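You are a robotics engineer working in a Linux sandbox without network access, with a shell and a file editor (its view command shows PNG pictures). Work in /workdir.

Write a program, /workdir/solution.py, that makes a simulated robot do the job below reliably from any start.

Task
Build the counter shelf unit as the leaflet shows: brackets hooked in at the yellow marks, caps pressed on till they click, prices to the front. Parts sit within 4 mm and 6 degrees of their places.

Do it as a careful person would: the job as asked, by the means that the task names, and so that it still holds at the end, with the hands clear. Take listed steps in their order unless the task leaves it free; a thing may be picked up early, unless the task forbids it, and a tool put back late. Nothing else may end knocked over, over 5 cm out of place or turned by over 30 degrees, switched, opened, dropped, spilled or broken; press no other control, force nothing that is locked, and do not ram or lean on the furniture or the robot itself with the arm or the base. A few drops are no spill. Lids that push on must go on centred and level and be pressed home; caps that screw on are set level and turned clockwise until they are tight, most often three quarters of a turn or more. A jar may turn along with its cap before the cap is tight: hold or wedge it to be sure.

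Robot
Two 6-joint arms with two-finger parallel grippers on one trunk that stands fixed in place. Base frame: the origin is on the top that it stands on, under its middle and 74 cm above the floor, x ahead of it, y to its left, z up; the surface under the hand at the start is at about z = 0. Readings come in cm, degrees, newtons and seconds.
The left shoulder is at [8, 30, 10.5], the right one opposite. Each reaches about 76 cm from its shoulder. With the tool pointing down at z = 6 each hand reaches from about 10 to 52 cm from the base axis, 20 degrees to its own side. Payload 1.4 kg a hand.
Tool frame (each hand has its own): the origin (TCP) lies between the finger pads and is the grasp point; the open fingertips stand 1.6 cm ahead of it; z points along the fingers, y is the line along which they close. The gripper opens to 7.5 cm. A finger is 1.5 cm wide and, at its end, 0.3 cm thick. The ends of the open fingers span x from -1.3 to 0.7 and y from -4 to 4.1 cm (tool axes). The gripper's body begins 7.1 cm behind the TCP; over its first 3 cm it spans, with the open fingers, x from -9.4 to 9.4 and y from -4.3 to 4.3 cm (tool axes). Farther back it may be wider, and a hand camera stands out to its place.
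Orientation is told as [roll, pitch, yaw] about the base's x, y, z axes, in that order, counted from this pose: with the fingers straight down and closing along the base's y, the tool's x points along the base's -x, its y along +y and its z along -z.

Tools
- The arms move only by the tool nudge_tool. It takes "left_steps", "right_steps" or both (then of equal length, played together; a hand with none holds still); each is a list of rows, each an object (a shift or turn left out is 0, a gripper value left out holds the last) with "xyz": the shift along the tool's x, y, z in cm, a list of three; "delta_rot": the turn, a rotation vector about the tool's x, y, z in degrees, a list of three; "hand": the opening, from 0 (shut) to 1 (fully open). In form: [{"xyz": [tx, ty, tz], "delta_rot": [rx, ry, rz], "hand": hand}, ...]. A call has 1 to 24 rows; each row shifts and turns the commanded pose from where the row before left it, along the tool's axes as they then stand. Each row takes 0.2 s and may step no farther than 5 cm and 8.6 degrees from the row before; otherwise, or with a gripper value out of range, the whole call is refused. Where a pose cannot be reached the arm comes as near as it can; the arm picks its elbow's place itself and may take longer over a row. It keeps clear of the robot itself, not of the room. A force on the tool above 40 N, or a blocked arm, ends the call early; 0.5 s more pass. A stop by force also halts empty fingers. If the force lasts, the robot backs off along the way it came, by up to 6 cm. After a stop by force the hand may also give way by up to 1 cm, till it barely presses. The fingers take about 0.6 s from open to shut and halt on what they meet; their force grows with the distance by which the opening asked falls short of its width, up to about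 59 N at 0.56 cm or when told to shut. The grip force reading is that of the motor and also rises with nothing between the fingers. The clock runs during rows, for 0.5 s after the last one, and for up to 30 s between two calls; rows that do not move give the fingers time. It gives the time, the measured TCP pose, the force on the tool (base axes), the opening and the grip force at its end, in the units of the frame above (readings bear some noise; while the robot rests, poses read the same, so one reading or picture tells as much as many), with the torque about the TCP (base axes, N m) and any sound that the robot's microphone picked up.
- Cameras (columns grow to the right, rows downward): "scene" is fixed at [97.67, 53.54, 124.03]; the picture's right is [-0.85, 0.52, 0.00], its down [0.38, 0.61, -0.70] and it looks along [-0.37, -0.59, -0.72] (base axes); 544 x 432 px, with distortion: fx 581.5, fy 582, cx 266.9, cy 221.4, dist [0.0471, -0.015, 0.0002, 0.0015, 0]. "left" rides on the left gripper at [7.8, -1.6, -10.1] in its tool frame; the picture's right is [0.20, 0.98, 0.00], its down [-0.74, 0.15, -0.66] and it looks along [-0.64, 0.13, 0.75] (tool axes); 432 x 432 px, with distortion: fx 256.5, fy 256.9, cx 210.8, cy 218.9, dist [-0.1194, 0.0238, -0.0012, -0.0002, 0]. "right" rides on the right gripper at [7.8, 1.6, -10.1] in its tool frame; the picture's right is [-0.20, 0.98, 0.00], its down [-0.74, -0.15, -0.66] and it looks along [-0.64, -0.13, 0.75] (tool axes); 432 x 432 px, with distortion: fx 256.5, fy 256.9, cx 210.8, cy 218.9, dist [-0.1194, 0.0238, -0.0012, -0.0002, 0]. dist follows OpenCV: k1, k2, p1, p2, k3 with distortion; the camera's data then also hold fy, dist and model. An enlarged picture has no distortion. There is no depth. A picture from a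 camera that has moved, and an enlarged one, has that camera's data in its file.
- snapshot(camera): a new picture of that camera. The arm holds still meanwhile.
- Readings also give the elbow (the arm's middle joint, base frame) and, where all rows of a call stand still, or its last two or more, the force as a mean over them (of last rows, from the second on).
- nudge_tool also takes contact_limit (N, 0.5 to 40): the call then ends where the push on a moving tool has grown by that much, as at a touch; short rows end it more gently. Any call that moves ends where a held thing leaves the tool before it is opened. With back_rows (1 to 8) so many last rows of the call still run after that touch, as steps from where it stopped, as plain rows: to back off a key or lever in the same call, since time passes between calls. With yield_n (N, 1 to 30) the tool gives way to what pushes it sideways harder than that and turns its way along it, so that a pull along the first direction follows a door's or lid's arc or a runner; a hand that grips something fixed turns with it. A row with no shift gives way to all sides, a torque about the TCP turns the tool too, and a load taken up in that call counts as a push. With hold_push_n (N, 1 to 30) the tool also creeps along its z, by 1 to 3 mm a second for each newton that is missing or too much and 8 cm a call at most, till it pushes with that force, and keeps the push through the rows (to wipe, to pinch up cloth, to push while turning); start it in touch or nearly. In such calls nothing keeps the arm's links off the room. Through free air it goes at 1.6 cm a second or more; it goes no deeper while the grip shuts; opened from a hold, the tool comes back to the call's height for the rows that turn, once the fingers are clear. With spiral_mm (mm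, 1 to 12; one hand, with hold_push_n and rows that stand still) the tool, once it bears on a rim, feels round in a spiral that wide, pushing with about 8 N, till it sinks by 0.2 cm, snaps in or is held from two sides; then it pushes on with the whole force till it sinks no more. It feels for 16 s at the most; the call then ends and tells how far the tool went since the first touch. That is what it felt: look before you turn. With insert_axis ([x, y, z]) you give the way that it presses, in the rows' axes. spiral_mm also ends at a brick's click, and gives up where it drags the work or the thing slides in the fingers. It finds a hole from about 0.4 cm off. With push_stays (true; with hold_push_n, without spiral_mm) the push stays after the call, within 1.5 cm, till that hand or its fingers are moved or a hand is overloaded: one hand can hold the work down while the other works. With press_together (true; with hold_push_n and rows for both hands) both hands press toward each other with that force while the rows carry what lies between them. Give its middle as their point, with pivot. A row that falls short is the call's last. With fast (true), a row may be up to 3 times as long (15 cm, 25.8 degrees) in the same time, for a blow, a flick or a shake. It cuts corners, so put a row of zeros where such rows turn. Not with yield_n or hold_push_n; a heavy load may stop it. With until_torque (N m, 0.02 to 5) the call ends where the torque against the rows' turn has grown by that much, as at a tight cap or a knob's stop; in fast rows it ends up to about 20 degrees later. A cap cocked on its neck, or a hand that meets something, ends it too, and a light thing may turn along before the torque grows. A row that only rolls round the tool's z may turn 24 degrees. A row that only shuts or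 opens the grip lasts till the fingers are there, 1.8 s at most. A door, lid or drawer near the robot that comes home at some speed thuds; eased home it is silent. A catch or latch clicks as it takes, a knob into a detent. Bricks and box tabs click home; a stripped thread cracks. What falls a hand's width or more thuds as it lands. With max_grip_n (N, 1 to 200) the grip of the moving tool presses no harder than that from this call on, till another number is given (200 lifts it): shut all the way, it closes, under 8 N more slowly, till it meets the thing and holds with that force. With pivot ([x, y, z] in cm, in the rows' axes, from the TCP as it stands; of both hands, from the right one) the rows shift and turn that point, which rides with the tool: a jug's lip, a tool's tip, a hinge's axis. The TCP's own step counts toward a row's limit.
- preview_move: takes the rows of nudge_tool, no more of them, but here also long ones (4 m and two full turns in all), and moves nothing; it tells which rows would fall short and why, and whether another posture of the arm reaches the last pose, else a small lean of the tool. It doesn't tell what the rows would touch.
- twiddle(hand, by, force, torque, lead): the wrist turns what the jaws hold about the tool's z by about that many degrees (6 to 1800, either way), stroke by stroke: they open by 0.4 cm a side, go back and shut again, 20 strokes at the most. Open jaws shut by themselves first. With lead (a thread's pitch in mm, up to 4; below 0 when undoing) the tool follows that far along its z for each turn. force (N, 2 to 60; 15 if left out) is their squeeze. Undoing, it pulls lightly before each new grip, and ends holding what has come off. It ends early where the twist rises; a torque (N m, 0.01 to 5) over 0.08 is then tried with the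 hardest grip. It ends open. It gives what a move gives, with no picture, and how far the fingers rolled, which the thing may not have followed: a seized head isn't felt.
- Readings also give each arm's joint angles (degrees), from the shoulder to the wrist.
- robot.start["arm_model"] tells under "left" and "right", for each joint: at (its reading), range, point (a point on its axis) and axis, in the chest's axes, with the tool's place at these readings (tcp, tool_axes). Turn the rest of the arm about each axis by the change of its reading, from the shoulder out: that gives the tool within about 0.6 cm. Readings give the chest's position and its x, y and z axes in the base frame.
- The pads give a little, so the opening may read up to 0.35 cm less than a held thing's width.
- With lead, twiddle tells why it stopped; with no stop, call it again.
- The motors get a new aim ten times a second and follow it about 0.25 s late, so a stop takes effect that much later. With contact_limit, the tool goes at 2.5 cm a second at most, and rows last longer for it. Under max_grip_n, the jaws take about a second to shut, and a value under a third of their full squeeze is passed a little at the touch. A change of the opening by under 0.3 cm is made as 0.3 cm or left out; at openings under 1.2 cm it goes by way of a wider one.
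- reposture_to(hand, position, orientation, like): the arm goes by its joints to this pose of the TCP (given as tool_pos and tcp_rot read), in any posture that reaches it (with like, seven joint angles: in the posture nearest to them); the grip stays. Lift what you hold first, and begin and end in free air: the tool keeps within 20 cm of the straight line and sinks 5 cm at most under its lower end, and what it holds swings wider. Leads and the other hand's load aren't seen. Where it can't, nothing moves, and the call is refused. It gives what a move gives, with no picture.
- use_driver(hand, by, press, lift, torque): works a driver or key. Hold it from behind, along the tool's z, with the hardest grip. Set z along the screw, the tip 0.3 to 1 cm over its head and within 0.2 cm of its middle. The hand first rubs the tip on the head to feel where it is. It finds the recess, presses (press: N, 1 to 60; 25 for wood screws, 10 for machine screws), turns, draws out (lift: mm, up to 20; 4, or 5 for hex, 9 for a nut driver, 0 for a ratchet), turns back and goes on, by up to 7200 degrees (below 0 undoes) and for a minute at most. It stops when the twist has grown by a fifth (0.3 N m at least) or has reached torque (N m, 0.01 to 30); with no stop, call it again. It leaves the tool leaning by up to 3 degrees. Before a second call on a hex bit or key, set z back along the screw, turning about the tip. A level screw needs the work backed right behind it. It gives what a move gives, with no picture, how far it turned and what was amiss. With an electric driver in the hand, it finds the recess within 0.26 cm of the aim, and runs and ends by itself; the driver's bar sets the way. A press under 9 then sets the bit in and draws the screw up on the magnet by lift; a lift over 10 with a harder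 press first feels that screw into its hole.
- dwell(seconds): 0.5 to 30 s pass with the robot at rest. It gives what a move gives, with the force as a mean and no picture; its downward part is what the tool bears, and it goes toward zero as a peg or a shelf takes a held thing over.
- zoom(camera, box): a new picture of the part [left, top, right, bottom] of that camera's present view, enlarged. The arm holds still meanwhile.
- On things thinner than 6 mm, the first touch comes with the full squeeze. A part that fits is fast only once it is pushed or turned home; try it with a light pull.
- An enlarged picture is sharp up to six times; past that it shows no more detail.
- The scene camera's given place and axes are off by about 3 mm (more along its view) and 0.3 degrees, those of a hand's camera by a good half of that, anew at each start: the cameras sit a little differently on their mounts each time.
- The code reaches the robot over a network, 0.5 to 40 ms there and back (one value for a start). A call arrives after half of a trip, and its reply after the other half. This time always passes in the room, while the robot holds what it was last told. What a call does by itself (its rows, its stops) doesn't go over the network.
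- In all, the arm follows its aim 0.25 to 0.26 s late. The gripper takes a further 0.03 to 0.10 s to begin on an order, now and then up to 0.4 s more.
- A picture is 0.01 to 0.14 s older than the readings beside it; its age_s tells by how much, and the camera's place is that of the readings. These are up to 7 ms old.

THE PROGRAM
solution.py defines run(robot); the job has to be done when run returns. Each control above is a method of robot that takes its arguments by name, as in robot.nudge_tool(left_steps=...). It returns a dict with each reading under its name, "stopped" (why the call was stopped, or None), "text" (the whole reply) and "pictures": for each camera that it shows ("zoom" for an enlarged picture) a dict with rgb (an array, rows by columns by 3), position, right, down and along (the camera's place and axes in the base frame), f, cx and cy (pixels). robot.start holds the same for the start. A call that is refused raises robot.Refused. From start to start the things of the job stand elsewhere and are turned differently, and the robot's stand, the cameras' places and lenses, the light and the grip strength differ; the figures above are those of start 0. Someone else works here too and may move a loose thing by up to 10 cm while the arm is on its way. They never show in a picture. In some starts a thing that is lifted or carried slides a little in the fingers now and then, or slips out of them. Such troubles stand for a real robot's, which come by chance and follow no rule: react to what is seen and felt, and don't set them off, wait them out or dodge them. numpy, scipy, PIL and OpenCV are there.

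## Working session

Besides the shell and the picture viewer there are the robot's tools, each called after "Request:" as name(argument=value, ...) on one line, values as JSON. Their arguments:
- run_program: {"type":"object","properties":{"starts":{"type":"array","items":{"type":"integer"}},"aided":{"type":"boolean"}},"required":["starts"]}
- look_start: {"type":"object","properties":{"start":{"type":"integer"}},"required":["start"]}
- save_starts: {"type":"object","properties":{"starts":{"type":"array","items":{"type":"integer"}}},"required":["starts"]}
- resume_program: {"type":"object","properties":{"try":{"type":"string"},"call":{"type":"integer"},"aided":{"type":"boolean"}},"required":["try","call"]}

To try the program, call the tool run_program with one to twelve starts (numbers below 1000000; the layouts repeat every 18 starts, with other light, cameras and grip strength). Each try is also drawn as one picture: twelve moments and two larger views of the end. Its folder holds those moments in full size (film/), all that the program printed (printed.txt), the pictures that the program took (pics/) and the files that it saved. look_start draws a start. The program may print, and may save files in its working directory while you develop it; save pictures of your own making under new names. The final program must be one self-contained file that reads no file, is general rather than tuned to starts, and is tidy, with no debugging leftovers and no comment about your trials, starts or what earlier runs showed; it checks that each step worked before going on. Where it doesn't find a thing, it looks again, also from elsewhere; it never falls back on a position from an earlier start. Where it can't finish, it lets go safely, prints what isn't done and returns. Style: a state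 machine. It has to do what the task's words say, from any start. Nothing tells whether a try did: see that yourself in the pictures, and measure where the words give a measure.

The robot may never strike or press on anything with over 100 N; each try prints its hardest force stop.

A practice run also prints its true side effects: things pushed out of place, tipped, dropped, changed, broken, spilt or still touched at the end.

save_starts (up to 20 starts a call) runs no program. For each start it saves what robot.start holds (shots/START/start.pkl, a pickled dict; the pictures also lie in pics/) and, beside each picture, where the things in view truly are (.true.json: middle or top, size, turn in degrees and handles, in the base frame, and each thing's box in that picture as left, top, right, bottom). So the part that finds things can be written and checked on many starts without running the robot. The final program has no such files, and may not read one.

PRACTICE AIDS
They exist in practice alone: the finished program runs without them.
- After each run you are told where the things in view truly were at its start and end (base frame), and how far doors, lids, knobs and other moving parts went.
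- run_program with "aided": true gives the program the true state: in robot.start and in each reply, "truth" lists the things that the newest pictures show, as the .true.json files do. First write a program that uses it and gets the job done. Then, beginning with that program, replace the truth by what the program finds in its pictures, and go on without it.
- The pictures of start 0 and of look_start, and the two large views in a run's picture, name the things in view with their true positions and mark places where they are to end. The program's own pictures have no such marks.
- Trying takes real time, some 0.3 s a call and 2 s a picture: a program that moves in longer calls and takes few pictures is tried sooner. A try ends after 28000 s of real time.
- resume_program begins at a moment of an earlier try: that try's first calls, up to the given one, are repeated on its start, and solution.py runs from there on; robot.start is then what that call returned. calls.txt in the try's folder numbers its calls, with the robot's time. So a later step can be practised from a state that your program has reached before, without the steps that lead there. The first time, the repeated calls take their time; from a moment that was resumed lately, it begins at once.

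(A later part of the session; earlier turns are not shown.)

Request:
run_program(starts=[1085,1086,1087,1088,1089,1090,1091,1092,1093,1094,1095,1096])

```text
start 1085: the program ran to its end; ended at 1838 s after 1315 calls; force stops 0; side effects: none; picture: runs/075_start1085/film.png
truly, at the start (base frame, cm): shelf unit base middle [22.8, -41.5, 2.6], turned 90.0 degrees; slotted upright middle [32.9, -6.6, 13.9], turned 90.0 degrees; slotted upright middle [22.9, -6.5, 13.9], turned 90.0 degrees; back panel middle [30.8, -23.6, 3.9], turned 180.0 degrees; back panel middle [30.8, -20.3, 3.9], turned 180.0 degrees; back panel middle [30.8, -17.0, 3.9], turned 180.0 degrees; shelf bracket middle [41.2, -52.7, 3.5], turned 87.0 degrees; shelf bracket middle [41.4, -48.6, 3.5], turned 87.0 degrees; small shelf middle [31.5, -76.7, 2.3], turned 180.0 degrees; price rail middle [30.8, -13.7, 1.7], turned 180.0 degrees; shelf bracket middle [41.6, -44.4, 3.5], turned 87.0 degrees; shelf bracket middle [41.9, -40.2, 3.5], turned 87.0 degrees; small shelf middle [31.5, -64.3, 2.3], turned -180.0 degrees; price rail middle [30.8, -10.5, 1.7], turned 180.0 degrees; post cap middle [44.8, -35.7, 1.3], turned -141.0 degrees; post cap middle [40.4, -30.0, 1.3], turned 87.0 degrees
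truly, at the end (base frame, cm): shelf unit base middle [13.9, -0.9, 2.6], turned 88.0 degrees; slotted upright middle [8.3, 10.3, 14.1], turned 88.0 degrees; slotted upright middle [7.5, -11.7, 14.1], turned 88.0 degrees; back panel middle [7.2, -0.8, 22.6], turned -92.0 degrees; back panel middle [7.1, -0.7, 15.6], turned -92.0 degrees; back panel middle [7.0, -0.7, 8.6], turned -92.0 degrees; shelf bracket middle [14.6, 10.0, 8.5], turned 88.0 degrees; shelf bracket middle [13.9, -11.9, 20.5], turned 87.0 degrees; small shelf middle [14.5, -1.0, 11.6], turned 88.0 degrees; price rail middle [19.5, -1.1, 12.9], turned 88.0 degrees; shelf bracket middle [14.7, 10.0, 20.5], turned 87.0 degrees; shelf bracket middle [13.8, -11.9, 8.5], turned 88.0 degrees; small shelf middle [14.7, -1.1, 23.6], turned 88.0 degrees; price rail middle [19.7, -1.4, 24.9], turned 88.0 degrees; post cap middle [8.4, 10.3, 27.4], turned 57.0 degrees; post cap middle [7.6, -11.7, 27.4], turned 117.0 degrees
move_base: the right arm stopped: stopped in row 5 (right hand): the arm was blocked; the commanded pose is now the measured one
move_base: the left arm stopped: out of reach
back_up: the right arm stopped: out of reach
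offer: something holds the left arm back
offer: the cap 2 has shifted in the hand
The shelf unit is built.

start 1086: the program ran to its end; ended at 1620 s after 1171 calls; force stops 0; side effects: none; picture: runs/075_start1086/film.png
truly, at the start (base frame, cm): shelf unit base middle [23.8, -36.1, 2.6], turned 91.0 degrees; slotted upright middle [33.5, -1.8, 13.9], turned 90.0 degrees; slotted upright middle [23.5, -1.8, 13.9], turned 90.0 degrees; back panel middle [31.5, -18.9, 3.9], turned 180.0 degrees; back panel middle [31.5, -15.6, 3.9], turned 180.0 degrees; back panel middle [31.5, -12.3, 3.9], turned 180.0 degrees; shelf bracket middle [40.9, -48.2, 3.5], turned 90.0 degrees; shelf bracket middle [40.9, -44.0, 3.5], turned 90.0 degrees; small shelf middle [31.6, -73.0, 2.3], turned 173.0 degrees; shelf bracket middle [40.9, -39.8, 3.5], turned 90.0 degrees; shelf bracket middle [40.9, -35.6, 3.5], turned 90.0 degrees; small shelf middle [31.5, -59.3, 2.3], turned -180.0 degrees; price rail middle [31.5, -5.8, 1.7], turned -180.0 degrees; post cap middle [37.5, -31.6, 1.3], turned -19.0 degrees; post cap middle [38.9, -25.5, 1.3], turned 90.0 degrees; yellow t-shirt middle [29.2, 35.6, 3.2], its own corners (two of the hem, then the upper outer ends) [[37.1, 36.0, 0.1], [29.9, 35.2, 0.1], [24.3, 45.4, 0.1], [34.7, 27.9, 0.1]], the middle of its top edge [20.8, 37.9, 0.5], 20% lying open
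truly, at the end (base frame, cm): shelf unit base middle [14.6, -0.5, 2.6], turned 89.0 degrees; slotted upright middle [8.3, -11.4, 14.1], turned 89.0 degrees; slotted upright middle [8.7, 10.5, 14.1], turned 89.0 degrees; back panel middle [7.8, -0.4, 22.6], turned -91.0 degrees; back panel middle [7.7, -0.4, 15.6], turned -91.0 degrees; back panel middle [7.7, -0.4, 8.6], turned -91.0 degrees; shelf bracket middle [15.1, 10.4, 20.5], turned 89.0 degrees; shelf bracket middle [14.6, -11.6, 8.5], turned 89.0 degrees; small shelf middle [15.3, -0.6, 23.6], turned 89.0 degrees; price rail middle [20.1, -0.7, 12.9], turned 89.0 degrees; shelf bracket middle [14.7, -11.6, 20.5], turned 89.0 degrees; shelf bracket middle [15.0, 10.4, 8.5], turned 89.0 degrees; small shelf middle [15.1, -0.7, 11.6], turned 89.0 degrees; price rail middle [20.4, -0.6, 24.9], turned 89.0 degrees; post cap middle [8.8, 10.5, 27.4], turned 170.0 degrees; post cap middle [8.4, -11.4, 27.4], turned 120.0 degrees
pick: the shelf 1 is not where it was thought to be
The shelf unit is built.

start 1087: the program ran to its end; ended at 1896 s after 1325 calls; force stops 0; side effects: none; picture: runs/075_start1087/film.png
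truly, at the start (base frame, cm): shelf unit base middle [27.8, -31.5, 2.6], turned 90.0 degrees; slotted upright middle [36.1, 3.4, 13.9], turned 92.0 degrees; slotted upright middle [26.1, 3.1, 13.9], turned 92.0 degrees; back panel middle [34.5, -13.8, 3.9], turned -178.0 degrees; back panel middle [34.5, -10.5, 3.9], turned -178.0 degrees; back panel middle [34.4, -7.2, 3.9], turned -178.0 degrees; shelf bracket middle [45.0, -43.2, 3.5], turned 87.0 degrees; shelf bracket middle [45.2, -39.0, 3.5], turned 87.0 degrees; small shelf middle [36.5, -66.7, 2.3], turned 180.0 degrees; price rail middle [34.3, -3.9, 1.7], turned -178.0 degrees; shelf bracket middle [45.4, -34.8, 3.5], turned 87.0 degrees; shelf bracket middle [45.6, -30.6, 3.5], turned 87.0 degrees; small shelf middle [36.5, -54.3, 2.3], turned -180.0 degrees; price rail middle [34.2, -0.7, 1.7], turned -178.0 degrees; post cap middle [47.8, -25.1, 1.3], turned 87.0 degrees; post cap middle [44.0, -20.4, 1.3], turned 87.0 degrees
truly, at the end (base frame, cm): shelf unit base middle [15.4, -0.5, 2.6], turned 88.0 degrees; slotted upright middle [8.9, -11.3, 14.1], turned 88.0 degrees; slotted upright middle [9.7, 10.7, 14.1], turned 88.0 degrees; back panel middle [8.6, -0.3, 22.6], turned -92.0 degrees; back panel middle [8.6, -0.3, 15.6], turned -92.0 degrees; back panel middle [8.4, -0.2, 8.6], turned -92.0 degrees; shelf bracket middle [16.1, 10.5, 20.5], turned 88.0 degrees; shelf bracket middle [16.0, 10.5, 8.5], turned 88.0 degrees; small shelf middle [16.1, -0.5, 23.6], turned 88.0 degrees; price rail middle [20.9, -0.8, 12.9], turned 88.0 degrees; shelf bracket middle [15.3, -11.5, 20.5], turned 88.0 degrees; shelf bracket middle [15.2, -11.5, 8.5], turned 88.0 degrees; small shelf middle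 [15.9, -0.5, 11.6], turned 88.0 degrees; price rail middle [21.2, -0.6, 24.9], turned 88.0 degrees; post cap middle [9.0, -11.3, 27.4], turned -110.0 degrees; post cap middle [9.8, 10.7, 27.4], turned 123.0 degrees
move_base: the left arm stopped: out of reach
pick: the right arm stopped: stopped in row 7 (right hand): the held thing left the tool; the commanded pose is now the measured one
pick: the right arm stopped: stopped in row 10 (right hand): the held thing left the tool; the commanded pose is now the measured one
hand_over: the right arm stopped: stopped in row 5 (right hand): the held thing left the tool; the commanded pose is now the measured one
pick: the right hand did not get the bracket 4
pick: the left fingers do not get to the rail 2
The shelf unit is built.

start 1088: the program ran to its end; ended at 1813 s after 1313 calls; force stops 0; side effects: none; picture: runs/075_start1088/film.png
truly, at the start (base frame, cm): shelf unit base middle [22.8, -36.5, 2.6], turned 90.0 degrees; slotted upright middle [31.5, -2.4, 13.9], turned 89.0 degrees; slotted upright middle [21.5, -2.1, 13.9], turned 89.0 degrees; back panel middle [29.1, -19.4, 3.9], turned 179.0 degrees; back panel middle [29.1, -16.1, 3.9], turned 179.0 degrees; back panel middle [29.2, -12.8, 3.9], turned 179.0 degrees; shelf bracket middle [40.9, -48.2, 3.5], turned 90.0 degrees; shelf bracket middle [40.9, -44.0, 3.5], turned 90.0 degrees; small shelf middle [31.3, -71.7, 2.3], turned 180.0 degrees; shelf bracket middle [40.9, -39.8, 3.5], turned 90.0 degrees; shelf bracket middle [40.9, -35.6, 3.5], turned 90.0 degrees; small shelf middle [31.4, -59.3, 2.3], turned 180.0 degrees; price rail middle [29.4, -6.3, 1.7], turned 179.0 degrees; post cap middle [34.4, -31.1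, 1.3], turned -73.0 degrees; post cap middle [38.9, -25.5, 1.3], turned 90.0 degrees; yellow t-shirt middle [29.2, 35.6, 3.2], its own corners (two of the hem, then the upper outer ends) [[37.1, 36.0, 0.1], [29.9, 35.2, 0.1], [24.3, 45.4, 0.1], [34.7, 27.9, 0.1]], the middle of its top edge [20.8, 37.9, 0.5], 20% lying open
truly, at the end (base frame, cm): shelf unit base middle [14.8, -0.4, 2.6], turned 88.0 degrees; slotted upright middle [8.4, -11.2, 14.1], turned 88.0 degrees; slotted upright middle [9.1, 10.8, 14.1], turned 88.0 degrees; back panel middle [8.1, -0.2, 22.6], turned -92.0 degrees; back panel middle [8.0, -0.1, 15.6], turned -92.0 degrees; back panel middle [7.9, -0.1, 8.6], turned -92.0 degrees; shelf bracket middle [15.5, 10.6, 20.5], turned 88.0 degrees; shelf bracket middle [14.9, -11.4, 20.5], turned 88.0 degrees; small shelf middle [15.4, -0.3, 11.6], turned 89.0 degrees; price rail middle [20.4, -0.4, 12.9], turned 89.0 degrees; shelf bracket middle [14.7, -11.4, 8.5], turned 88.0 degrees; small shelf middle [15.6, -0.5, 23.6], turned 88.0 degrees; price rail middle [20.6, -0.8, 24.9], turned 88.0 degrees; post cap middle [9.2, 10.8, 27.4], turned 61.0 degrees; post cap middle [8.6, -11.2, 27.4], turned 59.0 degrees; bracket holder middle [40.9, -36.4, 2.5], turned 90.0 degrees
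back_up: the base is not where it was thought to be
back_up: the left arm stopped: out of reach
back_up: the left arm stopped: out of reach
pick: the right arm stopped: stopped in row 8 (right hand): the held thing left the tool; the commanded pose is now the measured one
pick: the left fingers do not get to the rail 2
Not done: the rack is not back in its place

start 1089: the program ran to its end; ended at 1591 s after 1139 calls; force stops 0; side effects: none; picture: runs/075_start1089/film.png
truly, at the start (base frame, cm): shelf unit base middle [27.8, -21.5, 2.6], turned 90.0 degrees; slotted upright middle [38.5, 13.2, 13.9], turned 90.0 degrees; slotted upright middle [28.5, 13.2, 13.9], turned 90.0 degrees; back panel middle [36.5, -3.9, 3.9], turned 180.0 degrees; back panel middle [36.5, -0.6, 3.9], turned 180.0 degrees; back panel middle [36.5, 2.7, 3.9], turned 180.0 degrees; shelf bracket middle [45.9, -33.2, 3.5], turned 90.0 degrees; shelf bracket middle [45.9, -29.0, 3.5], turned 90.0 degrees; small shelf middle [36.5, -56.7, 2.3], turned 180.0 degrees; price rail middle [36.5, 6.0, 1.7], turned -180.0 degrees; shelf bracket middle [45.9, -24.8, 3.5], turned 90.0 degrees; shelf bracket middle [45.9, -20.6, 3.5], turned 90.0 degrees; small shelf middle [36.5, -44.3, 2.3], turned -180.0 degrees; price rail middle [36.5, 9.2, 1.7], turned -180.0 degrees; post cap middle [41.4, -15.5, 1.3], turned -101.0 degrees; post cap middle [43.9, -10.5, 1.3], turned 90.0 degrees
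truly, at the end (base frame, cm): shelf unit base middle [17.9, -0.8, 2.6], turned 89.0 degrees; slotted upright middle [11.7, -11.7, 14.1], turned 89.0 degrees; slotted upright middle [11.9, 10.3, 14.1], turned 89.0 degrees; back panel middle [11.1, -0.7, 22.6], turned 90.0 degrees; back panel middle [11.0, -0.7, 15.6], turned -90.0 degrees; back panel middle [10.9, -0.7, 8.6], turned -91.0 degrees; shelf bracket middle [18.3, 10.2, 20.5], turned 90.0 degrees; shelf bracket middle [18.1, -11.8, 20.5], turned 90.0 degrees; small shelf middle [18.5, -0.7, 23.6], turned 90.0 degrees; price rail middle [23.4, -0.9, 12.9], turned 90.0 degrees; shelf bracket middle [18.2, 10.2, 8.5], turned 90.0 degrees; shelf bracket middle [18.0, -11.8, 8.5], turned 89.0 degrees; small shelf middle [18.5, -0.7, 11.6], turned 89.0 degrees; price rail middle [23.5, -0.7, 24.9], turned 90.0 degrees; post cap middle [11.8, -11.7, 27.4], turned -84.0 degrees; post cap middle [12.0, 10.3, 27.4], turned 40.0 degrees
The shelf unit is built.

start 1090: the program ran to its end; ended at 1625 s after 1177 calls; force stops 0; side effects: none; picture: runs/075_start1090/film.png
truly, at the start (base frame, cm): shelf unit base middle [27.4, -31.0, 2.6], turned 92.0 degrees; slotted upright middle [38.5, 3.2, 13.9], turned 90.0 degrees; slotted upright middle [28.5, 3.2, 13.9], turned 90.0 degrees; back panel middle [36.5, -13.9, 3.9], turned 180.0 degrees; back panel middle [36.5, -10.6, 3.9], turned 180.0 degrees; back panel middle [36.5, -7.3, 3.9], turned 180.0 degrees; shelf bracket middle [45.9, -43.2, 3.5], turned 90.0 degrees; shelf bracket middle [45.9, -39.0, 3.5], turned 90.0 degrees; small shelf middle [36.5, -66.7, 2.3], turned 180.0 degrees; price rail middle [36.5, -4.0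, 1.7], turned -180.0 degrees; shelf bracket middle [45.9, -34.8, 3.5], turned 90.0 degrees; shelf bracket middle [45.9, -30.6, 3.5], turned 90.0 degrees; small shelf middle [36.5, -54.3, 2.3], turned -180.0 degrees; price rail middle [36.5, -0.8, 1.7], turned -180.0 degrees; post cap middle [46.9, -26.2, 1.3], turned 56.0 degrees; post cap middle [43.9, -20.5, 1.3], turned 90.0 degrees
truly, at the end (base frame, cm): shelf unit base middle [17.4, -0.3, 2.6], turned 88.0 degrees; slotted upright middle [11.1, -11.1, 14.1], turned 88.0 degrees; slotted upright middle [11.7, 10.8, 14.1], turned 88.0 degrees; back panel middle [10.7, -0.2, 22.6], turned -91.0 degrees; back panel middle [10.6, -0.1, 15.6], turned -91.0 degrees; back panel middle [10.5, -0.1, 8.6], turned -91.0 degrees; shelf bracket middle [18.1, 10.6, 20.5], turned 88.0 degrees; shelf bracket middle [17.5, -11.3, 20.5], turned 88.0 degrees; small shelf middle [18.0, -0.5, 23.6], turned 88.0 degrees; price rail middle [22.8, -0.7, 12.9], turned 88.0 degrees; shelf bracket middle [18.0, 10.6, 8.5], turned 88.0 degrees; shelf bracket middle [17.4, -11.3, 8.5], turned 88.0 degrees; small shelf middle [17.9, -0.3, 11.6], turned 88.0 degrees; price rail middle [23.0, -0.7, 24.9], turned 88.0 degrees; post cap middle [11.8, 10.8, 27.4], turned -121.0 degrees; post cap middle [11.2, -11.1, 27.4], turned -95.0 degrees
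move_base: the left arm stopped: out of reach
enter: the panel 1 does not go in
The shelf unit is built.

start 1091: the program ran to its end; ended at 1571 s after 1165 calls; force stops 0; side effects: none; picture: runs/075_start1091/film.png
truly, at the start (base frame, cm): shelf unit base middle [27.8, -26.5, 2.6], turned 90.0 degrees; slotted upright middle [38.5, 8.2, 13.9], turned 90.0 degrees; slotted upright middle [28.5, 8.2, 13.9], turned 90.0 degrees; back panel middle [36.5, -8.9, 3.9], turned 180.0 degrees; back panel middle [36.5, -5.6, 3.9], turned 180.0 degrees; back panel middle [36.5, -2.3, 3.9], turned 180.0 degrees; shelf bracket middle [45.9, -38.2, 3.5], turned 90.0 degrees; shelf bracket middle [45.9, -34.0, 3.5], turned 90.0 degrees; small shelf middle [36.5, -61.7, 2.3], turned 180.0 degrees; price rail middle [36.5, 1.0, 1.7], turned -180.0 degrees; shelf bracket middle [45.9, -29.8, 3.5], turned 90.0 degrees; shelf bracket middle [45.9, -25.6, 3.5], turned 90.0 degrees; small shelf middle [36.5, -49.3, 2.3], turned -180.0 degrees; price rail middle [36.5, 4.2, 1.7], turned -180.0 degrees; post cap middle [48.6, -19.3, 1.3], turned 77.0 degrees; post cap middle [43.9, -15.5, 1.3], turned 90.0 degrees
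truly, at the end (base frame, cm): shelf unit base middle [18.1, -0.7, 2.6], turned 90.0 degrees; slotted upright middle [11.9, -11.7, 14.1], turned 90.0 degrees; slotted upright middle [12.0, 10.3, 14.1], turned 90.0 degrees; back panel middle [11.3, -0.7, 22.6], turned -90.0 degrees; back panel middle [11.2, -0.7, 15.6], turned -90.0 degrees; back panel middle [11.1, -0.7, 8.6], turned -90.0 degrees; shelf bracket middle [18.3, 10.3, 8.5], turned 90.0 degrees; shelf bracket middle [18.4, -11.8, 20.5], turned 90.0 degrees; small shelf middle [18.7, -0.7, 23.6], turned 89.0 degrees; price rail middle [23.6, -0.8, 12.9], turned 89.0 degrees; shelf bracket middle [18.4, 10.3, 20.5], turned 90.0 degrees; shelf bracket middle [18.2, -11.8, 8.5], turned 90.0 degrees; small shelf middle [18.6, -0.8, 11.6], turned 90.0 degrees; price rail middle [23.7, -0.7, 24.9], turned 89.0 degrees; post cap middle [12.2, 10.3, 27.4], turned -117.0 degrees; post cap middle [12.1, -11.7, 27.4], turned 94.0 degrees
move_base: the left arm stopped: out of reach
The shelf unit is built.

start 1092: the program ran to its end; ended at 1704 s after 1238 calls; force stops 0; side effects: none; picture: runs/075_start1092/film.png
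truly, at the start (base frame, cm): shelf unit base middle [22.8, -36.5, 2.6], turned 90.0 degrees; slotted upright middle [33.5, -1.8, 13.9], turned 90.0 degrees; slotted upright middle [23.5, -1.8, 13.9], turned 90.0 degrees; back panel middle [31.5, -18.9, 3.9], turned 180.0 degrees; back panel middle [31.5, -15.6, 3.9], turned 180.0 degrees; back panel middle [31.5, -12.3, 3.9], turned 180.0 degrees; shelf bracket middle [40.9, -48.2, 3.5], turned 90.0 degrees; shelf bracket middle [40.9, -44.0, 3.5], turned 90.0 degrees; small shelf middle [31.5, -71.7, 2.3], turned 180.0 degrees; price rail middle [31.5, -9.0, 1.7], turned -180.0 degrees; shelf bracket middle [40.9, -39.8, 3.5], turned 90.0 degrees; shelf bracket middle [40.9, -35.6, 3.5], turned 90.0 degrees; small shelf middle [31.5, -59.3, 2.3], turned -180.0 degrees; price rail middle [31.5, -5.8, 1.7], turned -180.0 degrees; post cap middle [42.9, -30.0, 1.3], turned 90.0 degrees; post cap middle [38.9, -25.5, 1.3], turned 90.0 degrees
truly, at the end (base frame, cm): shelf unit base middle [13.9, -0.6, 2.6], turned 88.0 degrees; slotted upright middle [8.1, 10.6, 14.1], turned 88.0 degrees; slotted upright middle [7.5, -11.4, 14.1], turned 88.0 degrees; back panel middle [7.1, -0.4, 22.6], turned -92.0 degrees; back panel middle [7.0, -0.4, 15.6], turned -92.0 degrees; back panel middle [6.9, -0.4, 8.6], turned -92.0 degrees; shelf bracket middle [14.4, 10.4, 8.5], turned 88.0 degrees; shelf bracket middle [13.9, -11.7, 20.5], turned 88.0 degrees; small shelf middle [14.5, -0.7, 11.6], turned 88.0 degrees; price rail middle [19.5, -0.8, 12.9], turned 88.0 degrees; shelf bracket middle [14.6, 10.3, 20.5], turned 88.0 degrees; shelf bracket middle [13.8, -11.7, 8.5], turned 88.0 degrees; small shelf middle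 [14.6, -0.7, 23.6], turned 88.0 degrees; price rail middle [19.6, -1.0, 24.9], turned 88.0 degrees; post cap middle [8.3, 10.6, 27.4], turned -90.0 degrees; post cap middle [7.6, -11.4, 27.4], turned 116.0 degrees
enter: the shelf 1 does not go in
The shelf unit is built.

start 1093: the program ran to its end; ended at 1653 s after 1180 calls; force stops 0; side effects: none; picture: runs/075_start1093/film.png
truly, at the start (base frame, cm): shelf unit base middle [27.8, -36.5, 2.6], turned 90.0 degrees; slotted upright middle [38.3, -2.2, 13.9], turned 90.0 degrees; slotted upright middle [28.3, -2.2, 13.9], turned 90.0 degrees; back panel middle [36.4, -19.3, 3.9], turned -180.0 degrees; back panel middle [36.4, -16.0, 3.9], turned -180.0 degrees; back panel middle [36.4, -12.7, 3.9], turned -180.0 degrees; shelf bracket middle [45.9, -48.2, 3.5], turned 90.0 degrees; shelf bracket middle [45.9, -44.0, 3.5], turned 90.0 degrees; small shelf middle [36.5, -71.7, 2.3], turned 180.0 degrees; price rail middle [36.3, -9.4, 1.7], turned -180.0 degrees; shelf bracket middle [45.9, -39.8, 3.5], turned 90.0 degrees; shelf bracket middle [45.9, -35.6, 3.5], turned 90.0 degrees; small shelf middle [36.5, -59.3, 2.3], turned -180.0 degrees; price rail middle [36.3, -6.2, 1.7], turned -180.0 degrees; post cap middle [48.3, -30.8, 1.3], turned 168.0 degrees; post cap middle [43.9, -25.5, 1.3], turned 90.0 degrees
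truly, at the end (base frame, cm): shelf unit base middle [17.9, -1.6, 2.6], turned 88.0 degrees; slotted upright middle [11.5, -12.4, 14.1], turned 88.0 degrees; slotted upright middle [12.1, 9.6, 14.1], turned 88.0 degrees; back panel middle [11.1, -1.5, 22.6], turned -91.0 degrees; back panel middle [11.0, -1.5, 15.6], turned -91.0 degrees; back panel middle [10.9, -1.4, 8.6], turned -91.0 degrees; shelf bracket middle [18.5, 9.4, 20.5], turned 88.0 degrees; shelf bracket middle [18.4, 9.4, 8.5], turned 89.0 degrees; small shelf middle [18.3, -1.6, 11.6], turned 89.0 degrees; price rail middle [23.4, -1.7, 12.9], turned 89.0 degrees; shelf bracket middle [17.9, -12.6, 20.5], turned 88.0 degrees; shelf bracket middle [17.8, -12.6, 8.5], turned 88.0 degrees; small shelf middle [18.6, -1.6, 23.6], turned 88.0 degrees; price rail middle [23.6, -1.9, 24.9], turned 88.0 degrees; post cap middle [12.2, 9.6, 27.4], turned -10.0 degrees; post cap middle [11.6, -12.4, 27.4], turned 121.0 degrees
move_base: the right arm stopped: stopped in row 5 (right hand): the arm was blocked; the commanded pose is now the measured one
move_base: the left arm stopped: out of reach
hand_over: the right arm stopped: stopped in row 4 (right hand): the held thing left the tool; the commanded pose is now the measured one
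hand_over: the left fingers do not get to the shelf 1
The shelf unit is built.

start 1094: the program ran to its end; ended at 1669 s after 1218 calls; force stops 0; side effects: none; picture: runs/075_start1094/film.png
truly, at the start (base frame, cm): shelf unit base middle [27.8, -21.5, 2.6], turned 90.0 degrees; slotted upright middle [38.5, 13.2, 13.9], turned 90.0 degrees; slotted upright middle [28.5, 13.2, 13.9], turned 90.0 degrees; back panel middle [36.5, -3.9, 3.9], turned 180.0 degrees; back panel middle [36.5, -0.6, 3.9], turned 180.0 degrees; back panel middle [36.5, 2.7, 3.9], turned 180.0 degrees; shelf bracket middle [45.9, -33.2, 3.5], turned 90.0 degrees; shelf bracket middle [45.9, -29.0, 3.5], turned 90.0 degrees; small shelf middle [36.5, -56.7, 2.3], turned 180.0 degrees; price rail middle [36.5, 6.0, 1.7], turned -180.0 degrees; shelf bracket middle [45.9, -24.8, 3.5], turned 90.0 degrees; shelf bracket middle [45.9, -20.6, 3.5], turned 90.0 degrees; small shelf middle [36.5, -44.3, 2.3], turned -180.0 degrees; price rail middle [36.5, 9.2, 1.7], turned -180.0 degrees; post cap middle [47.9, -15.0, 1.3], turned 90.0 degrees; post cap middle [43.5, -12.2, 1.3], turned -95.0 degrees
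truly, at the end (base frame, cm): shelf unit base middle [18.2, -0.1, 2.6], turned 89.0 degrees; slotted upright middle [12.0, -11.0, 14.1], turned 89.0 degrees; slotted upright middle [12.2, 11.0, 14.1], turned 89.0 degrees; back panel middle [11.3, 0.0, 8.6], turned 89.0 degrees; back panel middle [11.3, 0.1, 15.6], turned 89.0 degrees; back panel middle [11.5, 0.1, 22.6], turned 89.0 degrees; shelf bracket middle [18.4, -11.4, 20.5], turned 86.0 degrees; shelf bracket middle [18.7, 10.9, 20.5], turned 89.0 degrees; small shelf middle [18.9, -0.3, 23.6], turned 89.0 degrees; price rail middle [23.8, -0.1, 12.9], turned 90.0 degrees; shelf bracket middle [18.5, 10.9, 8.5], turned 89.0 degrees; shelf bracket middle [18.3, -11.0, 8.5], turned 89.0 degrees; small shelf middle [18.8, 0.0, 11.6], turned 89.0 degrees; price rail middle [23.9, -0.3, 24.9], turned 90.0 degrees; post cap middle [12.4, 11.0, 27.4], turned 74.0 degrees; post cap middle [12.1, -11.0, 27.4], turned -82.0 degrees
move_base: the left arm stopped: stopped in row 6 (left hand): the arm was blocked; the commanded pose is now the measured one
offer: the right arm stopped: stopped in row 9 (right hand): the held thing left the tool; the commanded pose is now the measured one
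pick: the right hand did not get the bracket 4
hand_over: the right arm stopped: stopped in row 9 (right hand): the held thing left the tool; the commanded pose is now the measured one
offer: something holds the left arm back
The shelf unit is built.

start 1095: the program ran to its end; ended at 1882 s after 1135 calls; force stops 0; side effects: none; picture: runs/075_start1095/film.png
truly, at the start (base frame, cm): shelf unit base middle [27.8, -26.5, 2.6], turned 90.0 degrees; slotted upright middle [38.5, 8.2, 13.9], turned 90.0 degrees; slotted upright middle [28.5, 8.2, 13.9], turned 90.0 degrees; back panel middle [36.5, -8.9, 3.9], turned 180.0 degrees; back panel middle [36.5, -5.6, 3.9], turned 180.0 degrees; back panel middle [36.5, -2.3, 3.9], turned 180.0 degrees; shelf bracket middle [45.9, -38.2, 3.5], turned 90.0 degrees; shelf bracket middle [45.9, -34.0, 3.5], turned 90.0 degrees; small shelf middle [36.5, -61.7, 2.3], turned 180.0 degrees; price rail middle [36.5, 1.0, 1.7], turned -180.0 degrees; shelf bracket middle [45.9, -29.8, 3.5], turned 90.0 degrees; shelf bracket middle [45.9, -25.6, 3.5], turned 90.0 degrees; small shelf middle [36.5, -49.3, 2.3], turned -180.0 degrees; price rail middle [36.5, 4.2, 1.7], turned -180.0 degrees; post cap middle [43.9, -21.1, 1.3], turned 61.0 degrees; post cap middle [43.9, -15.5, 1.3], turned 90.0 degrees
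truly, at the end (base frame, cm): shelf unit base middle [18.1, -0.4, 2.6], turned 91.0 degrees; slotted upright middle [12.2, -11.5, 14.1], turned 91.0 degrees; slotted upright middle [11.9, 10.5, 14.1], turned 91.0 degrees; back panel middle [11.4, -0.5, 22.6], turned 91.0 degrees; back panel middle [11.3, -0.5, 15.6], turned -89.0 degrees; back panel middle [11.2, -0.4, 8.6], turned -89.0 degrees; shelf bracket middle [18.6, -11.4, 20.5], turned 91.0 degrees; shelf bracket middle [18.2, 10.5, 8.5], turned 90.0 degrees; small shelf middle [36.5, -61.7, 2.3], turned -180.0 degrees; price rail middle [23.8, -0.6, 12.9], turned 91.0 degrees; shelf bracket middle [44.2, -11.9, 0.8], turned 88.0 degrees; shelf bracket middle [18.5, -11.4, 8.5], turned 90.0 degrees; small shelf middle [18.8, -0.6, 11.6], turned 91.0 degrees; price rail middle [46.5, 6.0, 1.7], turned 178.0 degrees; post cap middle [12.3, -11.5, 27.4], turned 34.0 degrees; post cap middle [12.1, 10.5, 27.4], turned 63.0 degrees
offer: the right arm stopped: stopped in row 8 (right hand): the held thing left the tool; the commanded pose is now the measured one
pick: the right hand did not get the bracket 4
hand_over: the right arm stopped: stopped in row 12 (right hand): the held thing left the tool; the commanded pose is now the measured one
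pick: the right hand did not get the bracket 4
pick: the right hand did not get the bracket 4
pick: the right fingers do not get to the bracket 4
pick: the right fingers do not get to the bracket 4
pick: the right hand did not get the bracket 4
pick: the right hand did not get the bracket 4
pick: the right hand did not get the bracket 4
Not done: the bracket 4 is not fitted; the shelf 2 is not fitted; the rail 2 is not fitted

start 1096: the program ran to its end; ended at 1505 s after 1082 calls; force stops 0; side effects: none; picture: runs/075_start1096/film.png
truly, at the start (base frame, cm): shelf unit base middle [26.5, -31.3, 2.6], turned 89.0 degrees; slotted upright middle [38.5, 3.2, 13.9], turned 90.0 degrees; slotted upright middle [28.5, 3.2, 13.9], turned 90.0 degrees; back panel middle [36.5, -13.9, 3.9], turned 180.0 degrees; back panel middle [36.5, -10.6, 3.9], turned 180.0 degrees; back panel middle [36.5, -7.3, 3.9], turned 180.0 degrees; shelf bracket middle [45.2, -43.3, 3.5], turned 91.0 degrees; shelf bracket middle [45.1, -39.1, 3.5], turned 91.0 degrees; small shelf middle [36.5, -66.7, 2.3], turned 180.0 degrees; price rail middle [36.5, -4.0, 1.7], turned -180.0 degrees; shelf bracket middle [45.1, -34.9, 3.5], turned 91.0 degrees; shelf bracket middle [45.0, -30.7, 3.5], turned 91.0 degrees; small shelf middle [36.5, -54.3, 2.3], turned -180.0 degrees; price rail middle [36.5, -0.8, 1.7], turned -180.0 degrees; post cap middle [46.9, -25.1, 1.3], turned 91.0 degrees; post cap middle [42.8, -20.6, 1.3], turned 91.0 degrees
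truly, at the end (base frame, cm): shelf unit base middle [18.1, -1.1, 2.6], turned 88.0 degrees; slotted upright middle [11.7, -11.9, 14.1], turned 88.0 degrees; slotted upright middle [12.3, 10.0, 14.1], turned 88.0 degrees; back panel middle [11.3, -0.9, 22.6], turned -91.0 degrees; back panel middle [11.3, -0.9, 15.6], turned -91.0 degrees; back panel middle [11.2, -0.9, 8.6], turned -92.0 degrees; shelf bracket middle [18.6, 9.9, 8.5], turned 89.0 degrees; shelf bracket middle [18.2, -12.1, 20.5], turned 88.0 degrees; small shelf middle [18.8, -1.2, 23.6], turned 88.0 degrees; price rail middle [23.7, -1.4, 12.9], turned 89.0 degrees; shelf bracket middle [18.8, 9.8, 20.5], turned 89.0 degrees; shelf bracket middle [18.0, -12.1, 8.5], turned 88.0 degrees; small shelf middle [18.7, -1.2, 11.6], turned 89.0 degrees; price rail middle [23.8, -1.2, 24.9], turned 88.0 degrees; post cap middle [12.5, 10.0, 27.4], turned -93.0 degrees; post cap middle [11.9, -11.9, 27.4], turned 57.0 degrees
move_base: the left arm stopped: out of reach
The shelf unit is built.
```

```bash
cd /workdir && ls runs/075_start1095 runs/075_start1095/film && ls runs/075_start1095/pics | wc -l && cat runs/075_start1095/printed.txt && head -5 runs/075_start1095/calls.txt; cat src/85_job.py
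```

```text
runs/075_start1095:
calls.txt
film
film.png
pics
printed.txt
solution.py

runs/075_start1095/film:
00_0s.png
01_52s.png
02_108s.png
03_171s.png
04_269s.png
05_418s.png
06_645s.png
07_795s.png
08_984s.png
09_1225s.png
10_1572s.png
11_1882s.png
804
offer: the right arm stopped: stopped in row 8 (right hand): the held thing left the tool; the commanded pose is now the measured one
pick: the right hand did not get the bracket 4
hand_over: the right arm stopped: stopped in row 12 (right hand): the held thing left the tool; the commanded pose is now the measured one
pick: the right hand did not get the bracket 4
pick: the right hand did not get the bracket 4
pick: the right fingers do not get to the bracket 4
pick: the right fingers do not get to the bracket 4
pick: the right hand did not get the bracket 4
pick: the right hand did not get the bracket 4
pick: the right hand did not get the bracket 4
Not done: the bracket 4 is not fitted; the shelf 2 is not fitted; the rail 2 is not fitted
1 0.8 s reposture_to
2 4.4 s nudge_tool
3 5.2 s reposture_to
4 9.3 s nudge_tool
5 9.3 s zoom


# ---------------------------------------------------------------- the job

SLACK = 1.0  # between the shut fingers and what they are about to shove
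RACK_SHOVES = Grasps('rack', 0, pinches([(-13.5, 1.5, 1.7)], (-20, 0, 20), range(15, 61, 5))).poses
BASE_SHOVES = Grasps('base', 0, pinches([(8.8 + SLACK, 0, 1.7)], (90, 270), range(-30, 31, 10))).poses
PRESSES = {'upright': (4, 8), 'panel': (2,), 'cap': (10, 18, 23, 28, 33), 'bracket': (3, 6), 'shelf': (2,), 'rail': (4, 8)}  # newtons
GUIDED = ('upright', 'panel')  # once entered, these slide home by their own weight
CAMERAS = ('left', 'right', 'scene')
MOST_VISITS = 9  # to one state for one part


class Job(Hands):
    """The state machine: each state does one step and gives the next state."""

    def __init__(self, robot):
        super().__init__(robot)
        self.todo, self.faults, self.visits = list(STEPS), [], collections.Counter()
        self.stage = 'survey'  # the state to go on from after trouble
        self.way_back = []  # tool poses that lead a part out of its seat
        self.spots = []  # where on its bearer a part that was let go may be
        self.sightings = {hand: [REST[hand]] for hand in SIDE}  # the postures from which the arms have been measured
        self.rack_home = self.origin = self.outlook = self.meeting = None
        for name, T in (('pole', at()), ('wall', at()), *(('mount ' + hand, flat(RECKONED[hand].foot)) for hand in SIDE)):
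            self.world.put(name, T, np.zeros(6))

    def attempt(self, state):
        self.visits[state.__name__] += 1
        if self.visits[state.__name__] > MOST_VISITS:
            return self.give_up
        try:
            return state()
        except (Trouble, ValueError) as trouble:  # a ValueError tells of a search that came up empty
            print(f'{state.__name__}: {trouble}')
            self.tried, self.failed = [], self.failed + self.tried
            return self.recover

    def lose(self, name):
        """Take a part to have fallen back to where it was picked up, if it was over that place, or else straight down."""
        world, T, self.stage = self.world, self.world.pose(name), 'pick'
        below = carry(T, shape_of(name).middle) - np.outer(np.arange(80), UP)
        with world.without([name]):
            fall = np.argmax(world.distance(below) < 1)
        world.put(name, self.origin if norm((T - self.origin)[:2, 3]) < 3 else at(z=-fall) @ T, np.zeros(6))

    def survey(self):
        """Raise the arms, pointing at the scene's camera so that they hide least, and find the kit."""
        world = self.world
        for hand in SIDE:
            raised = np.r_[np.clip(RECKONED[hand].posture(world.pose('scene camera'))[0], -60, 60), REST[hand][1:]]
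            self.anchor(hand, world.joints[hand] + (0, -6, 0, 0, 0, 0))
            self.drive(hand, [np.r_[world.joints[hand][0], raised[1:]], raised])
        self.find_kit()
        for names in (self.kit(), ['rack'], ['base'], ['tray'], ['board']):
            self.align(self.zoom('scene', corners_of(world, names)))
        self.doubt_all(1)
        return self.calibrate

    def calibrate(self):
        """Learn each arm's errors by looking at the kit from different postures."""
        world, self.stage = self.world, 'calibrate'
        for hand, seen in self.sightings.items():
            self.rest(OTHER[hand])
            for name in ('rack', 'base', 'rack', 'tray' if hand == 'right' else 'rack') * 3:
                if len(seen) < 6:
                    options = postures_to_see(world, hand, corners_of(world, ['rack', name, name]).mean(0), (28, 50))
                    q = options[RNG.choice(cdist(options, seen).min(1).argsort()[len(options) // 2:])]
                    self.travel(hand, q)
                    if self.align(self.snapshot(hand)):
                        seen.append(q)
                    else:
                        self.take_stock()
        self.rest(hand)
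        self.take_stock()
        self.rack_home = world.pose('rack')
        return self.clear_way

    def clear_way(self):
        """Shove the rack forward, if the base cannot pass it."""
        world, self.stage = self.world, 'clear_way'
        shift, _ = way_to_site(world)
        if shift > 0:
            way = [world.pose('rack') @ at(x) for x in np.linspace(0, shift + 1.5, shift // 2 + 2)]
            hand, shove, _ = self.slider('rack', way, RACK_SHOVES, 0)
            self.reach(hand, 'rack', shove, 0)
            self.slide(hand, 'rack', way[1:])
            self.let_go(hand)
            self.rest(hand)
            self.look('rack', ['scene'])
            return self.clear_way
        return self.move_base

    def move_base(self):
        """Drag the base by its ridge to where both arms reach it."""
        world = self.world
        if norm(corners_of(world, ['base']) - carry(SITE, SHAPES['base'].bounds)).max() < 2:
            return self.back_up
        way = [world.pose('base')] + way_to_site(world)[1]
        hand, grasp, count = self.slider('base', way, GRASPS['base'].poses)
        self.reach(hand, 'base', grasp)
        self.take_hold(hand, 'base', grasp)
        self.slide(hand, 'base', way[1:count])
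        self.let_go(hand)
        self.look('base', [hand, 'scene'])
        return self.move_base

    def back_up(self):
        """Shove the base back with both hands, till the rack will have room near its old place."""
        world, self.stage = self.world, 'back_up'
        site = final_site(self.rack_home)
        if (corners_of(world, ['base']) - carry(site, SHAPES['base'].bounds))[:, 0].max() < 0.7 or self.visits['back_up'] > 3:
            self.failed.clear()
            return self.pick
        ways, drags = {}, dict.fromkeys(SIDE, 8.0)
        for hand in SIDE:
            poses = at(y=11.5 * SIDE[hand]) @ BASE_SHOVES
            room = Space(world, hand, 0, ['base'], alone=True).room(np.array([world.pose('base'), at(-4) @ site]) @ poses[:, None])
            shove = poses[np.argmax(room - SIDE[hand] * poses[:, 1, 2])]
            self.reach(hand, 'base', shove, 0)
            ways[hand] = at((site @ shove - world.pose(hand))[0, 3] - SLACK - 0.25 * (1 + self.visits['back_up'])) @ world.pose(hand)
        for hand in list(SIDE) * 14:
            left_over = (world.pose(hand) - ways[hand])[0, 3]
            if left_over > 0.2:
                goal = at(max(left_over - 1.2, 0)) @ ways[hand]
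                self.glide(hand, goal, push=force_at((goal @ PAD)[:3, 3], (-drags[hand], 0, 0)))
                drags[hand] = np.clip(drags[hand] + 2 * (world.pose(hand) - goal)[0, 3], 7, 16)
        world.put('base', at(y=world.pose('base')[1, 3]) @ site, spread(0, 2, 0.5, 0))
        for hand in SIDE:
            self.let_go(hand)
        self.look('base', [hand, 'scene'])
        return self.back_up

    def pick(self):
        """Take up whichever of the like parts is easiest to bring to the next place."""
        world, name = self.world, self.todo[0]
        self.take_stock()
        self.stage, likes = 'pick', [other for other in self.todo if kind_of(other) == kind_of(name)]
        picks = {(other, hand): cramp(room_to_pick(world, hand, other)[0]) + 0.15 * self.distrust(hand, GRASPS[kind_of(name)].poses)
                 for other in likes for hand in SIDE}
        for breadth in (50, 150, 400):
            self.outlook = Outlook(world, name, breadth)
            totals = {(other, hand): costs + self.outlook.costs[hand] for (other, hand), costs in picks.items()}
            cost, (other, hand), k = min((costs.min(), pick, costs.argmin()) for pick, costs in totals.items())
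            if cost < 1.3:
                break
        if np.isinf(cost):
            if self.lies_loose(name):
                return self.rake
            raise Trouble(f'no hand can take the {name}')
        world.swap(name, other)
        grasp = self.outlook.grasps.poses[k]
        self.rest(OTHER[hand])
        grasp = room_to_pick(world, hand, name, grasp[None])[1][0] @ grasp
        self.reach(hand, name, grasp)
        self.take_hold(hand, name, grasp)
        self.origin = world.pose(name)
        world.put(name, inv(grasp), np.zeros(6), hand)
        lifted = at(z=LIFT[kind_of(name)]) @ world.pose(hand)
        self.glide(hand, lifted, 0.15, shake=1.0)
        self.settle(hand, lifted, within=0.5)
        if norm((world.pose(hand) - lifted)[:3, 3]) > 0.8:
            raise Trouble(f'the {name} does not come free')
        return self.bring

    def rake(self):
        """Press the shut fingertips on a fallen part that lies too cramped to grasp, and draw it to freer ground."""
        world, name = self.world, self.todo[0]
        hand, touch, shift = raking_stroke(world, name)
        self.rest(OTHER[hand])
        self.reach(hand, name, touch, 0)
        start = world.pose(name)
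        for share in (0, 1):
            T = at(*share * shift) @ start @ touch
            self.glide(hand, T, 0.1, push=force_at((T @ PAD)[:3, 3], 2 * share * unit(shift) - 5 * UP))
        world.put(name, T @ inv(touch), np.zeros(6))
        self.glide(hand, at(z=1) @ T)
        return self.recover

    def bring(self):
        """See how the part sits in the hand, and whether that hand can fit it."""
        world, name = self.world, self.todo[0]
        hand = world.parent[name]
        self.look(name, [hand, 'scene'])
        hold = inv(world.value[name])[None]
        grasps, costs = self.outlook.passes(hand, hold, 200)
        costs += 0.3 * self.distrust(OTHER[hand], grasps)
        if cramp(room_to_fit(world, hand, name, hold)[0]) < costs.min():
            return self.offer
        for k in np.argsort(costs[0] + RNG.uniform(0, 0.06, len(grasps)))[:20]:
            meeting = meeting_pose(world, name, grasps[k]) if np.isfinite(costs[0, k]) else None
            if meeting is not None:
                self.meeting = meeting, grasps[k]
                return self.hand_over
        self.set_down(hand, name, self.origin)
        return self.pick

    def hand_over(self):
        world, name, (meeting, grasp) = self.world, self.todo[0], self.meeting
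        giver, taker = world.parent[name], OTHER[world.parent[name]]
        self.rest(taker)
        self.move_to(giver, meeting @ inv(world.value[name]))
        self.reach(taker, name, grasp)
        self.take_hold(taker, name, grasp)
        world.put(name, inv(grasp), np.zeros(6), taker)
        self.let_go(giver)
        return self.bring

    def offer(self):
        """Hold the part just before its place, with the other hand's camera looking on, and correct by sight."""
        world, name = self.world, self.todo[0]
        hand, mates = world.parent[name], MATES[kind_of(name)]
        self.rest(OTHER[hand])
        twist = room_to_fit(world, hand, name, inv(world.value[name])[None])[1][0]
        world.put(name, world.value[name] @ inv(twist), np.zeros(6), hand)
        start, entered, _ = self.tool_way(name)
        self.move_to(hand, way_out(world, hand, start, 3.5, unit((start - entered)[:3, 3])))
        self.watch(OTHER[hand], around(carry(way_of(world, name)[0], mates), 0.7), self.tool_way(name))
        world.loosen('base', spread(0, 0.3, 0.06, 0))
        for bearer in STEPS.keys() & STEPS[name][0]:
            world.loosen(bearer, spread(0.15, 0.4, 0.06, 0.02))
            world.observe(bearer, way_of(world, bearer)[-1][:3, 3], 0.25 if bearer.startswith('shelf') else 0.08)
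        for k in range(6):
            self.look(name, CAMERAS, around(carry(way_of(world, name)[0], mates), 4 if k else 7), 0.3 if k else 1)
            if k and norm(self.misses(name, way_of(world, name)[0])).max() < 0.12 + 0.04 * k:
                break
            if room_to_fit(world, hand, name, inv(world.value[name])[None])[0] < -0.15:
                raise Trouble(f'the {name} has shifted in the hand')
            self.settle(hand, self.tool_way(name)[0], carry(world.value[name], mates))
        return self.enter

    def enter(self):
        """Work the part into the mouth of its seat, and see that it is in."""
        world, name = self.world, self.todo[0]
        self.way_back, self.clicked = [self.tool_way(name)[0]], False
        self.advance(name, *way_of(world, name)[:2])
        self.look(name, CAMERAS, around(carry(world.pose(name), MATES[kind_of(name)]), 4), 0.5)
        if norm(self.misses(name, way_of(world, name)[1])).max() > 0.6 and not self.clicked:
            raise Trouble(f'the {name} does not go in')
        self.way_back.append(self.tool_way(name)[1])
        return self.seat

    def seat(self):
        """Take the part to its seat and press it home, a cap till it clicks."""
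        world, name = self.world, self.todo[0]
        hand, T = world.parent[name], self.tool_way(name)[-1]
        if kind_of(name) in GUIDED:
            self.stage = 'release'
        if not name.startswith('cap'):
            self.advance(name, *way_of(world, name)[1:])
        for force in PRESSES[kind_of(name)]:
            if not self.clicked and norm((world.pose(hand) - T)[:3, 3]) < 1.5:
                self.glide(hand, T, 0.02, shake=1.0, push=force_at((T @ PAD)[:3, 3], -force * UP))
        if self.push[hand].any():
            self.glide(hand, T)
        if not self.clicked and self.stage != 'release':
            self.look(name, CAMERAS)
            if name.startswith('cap') or not sits_right(world, name, 1.5):
                raise Trouble(f'the {name} is not home')
        return self.release

    def release(self):
        world, name = self.world, self.todo[0]
        hand, bearers = world.parent[name], STEPS[name][0]
        parent = bearers[0] if len(bearers) == 1 else 'base'
        self.stage, self.way_back = 'inspect', []
        self.spots = [inv(world.pose(parent)) @ T for T in (way_of(world, name)[-1], world.pose(name))]
        world.put(name, self.spots[1], np.zeros(6), parent)
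        self.let_go(hand)
        return self.inspect

    def inspect(self):
        """See whether the part sits right, now that it is let go."""
        world, name = self.world, self.todo[0]
        for spot in self.spots:
            with contextlib.suppress(Trouble):
                world.put(name, spot, spread(1, 1, 0.15, 0.2), world.parent[name])
                self.look(name, CAMERAS)
                break
        else:
            if self.visits['inspect'] > 1:
                self.lose(name)
            raise Trouble(f'the {name} is not on its seat')
        if not sits_right(world, name):
            return self.retake
        self.todo.pop(0)
        self.visits.clear()
        self.failed.clear()
        self.stage = 'pick' if self.todo else 'return_rack'
        return getattr(self, self.stage)

    def retake(self):
        """Take hold again of a part that is not quite home."""
        world, name = self.world, self.todo[0]
        grasps, way = GRASPS[kind_of(name)], [world.pose(name), way_of(world, name)[-1]]
        rooms = {hand: grasps.room(world, hand, name, way) for hand in SIDE}
        _, hand, k = min((cost, hand, k) for hand in SIDE for k, cost in enumerate(cramp(rooms[hand][0]) + grasps.flaw))
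        grasp = rooms[hand][1][k] @ grasps.poses[k]
        self.rest(OTHER[hand])
        self.reach(hand, name, grasp)
        self.take_hold(hand, name, grasp)
        world.put(name, inv(world.pose(hand)) @ world.pose(name), np.zeros(6), hand)
        self.stage, self.way_back = 'pick', list(self.tool_way(name)[:2])
        return self.seat

    def return_rack(self):
        """Slide the rack back towards its old place, as far as the base lets it."""
        world = self.world
        self.take_stock()
        start, home, base = world.pose('rack'), self.rack_home, world.pose('base')
        yaws = 0, np.clip(yaw_of(inv(home) @ base), -15, 15)
        spots = [at(*x * base[:2, 0]) @ home @ turn(2, yaw) for x in np.arange(0, 15, 0.2) for yaw in yaws]
        goal = spots[np.argmax([ground_gap(base, SHAPES['rack'], T) > 0 for T in spots])]
        if norm((start - home)[:3, 3]) < np.clip(norm((goal - home)[:3, 3]) + 0.7, 3, 4.7) or self.visits['return_rack'] > 3:
            return self.finish
        way = [between(start, goal @ at(-0.8), share) for share in np.linspace(0, 1, int(norm((start - goal)[:3, 3]) / 2) + 2)]
        hand, grasp, count = self.slider('rack', way, GRASPS['rack'].poses)
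        self.reach(hand, 'rack', grasp)
        self.take_hold(hand, 'rack', grasp)
        self.slide(hand, 'rack', way[1:count])
        self.let_go(hand)
        self.look('rack', [hand, 'scene'])
        return self.return_rack

    def finish(self):
        """Draw the arms clear and look the whole unit over."""
        world, self.stage = self.world, 'finish'
        for hand in SIDE:
            self.rest(hand)
        view = self.zoom('scene', corners_of(world, STEPS))
        self.align(view)
        loose = [name for name in STEPS if not name.startswith('panel')]  # the caps shut the panels in
        self.faults = [f'the {name} is no longer seen on its seat' for name in loose if is_missing(world, view, [name], 0.25)]
        if norm((world.pose('rack') - self.rack_home)[:3, 3]) > 5:
            self.faults.append('the rack is not back in its place')

    def recover(self):
        """After trouble: get the hands free, see what has changed, and go on from a safe state."""
        world, carrying = self.world, False
        if self.stage == 'release' or self.clicked and self.way_back:
            return self.release
        for hand in SIDE:
            self.relax(hand)
            for name in world.riders(hand):
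                if not self.holds(hand, name, inv(world.value[name])):
                    if self.way_back:
                        return self.release
                    self.lose(name)
            if not world.riders(hand) and Space(world, hand, 0).gap(world.posture(hand)) < 2:
                self.let_go(hand)
            while world.riders(hand) and self.way_back:
                self.glide(hand, self.way_back.pop(), 0.1, shake=1.0)
            carrying = carrying or world.riders(hand)
        if carrying:
            return self.bring
        if self.stage != 'survey':
            for hand in SIDE:
                self.rest(hand)
            self.take_stock()
        if self.stage == 'pick' and not self.find_part(self.todo[0]):
            return self.give_up
        return getattr(self, self.stage)

    def give_up(self):
        """Put down what is held and draw the hands clear."""
        for hand in SIDE:
            for name in self.world.riders(hand):
                with contextlib.suppress(Trouble):
                    self.set_down(hand, name, self.origin)
            with contextlib.suppress(Trouble):
                self.let_go(hand)
                self.rest(hand)


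def run(robot):
    job = Job(robot)
    state = job.survey
    while state:
        state = job.attempt(state)
    faults = job.faults + [f'the {name} is not fitted' for name in job.todo]
    print('Not done: ' + '; '.join(faults) if faults else 'The shelf unit is built.')
```

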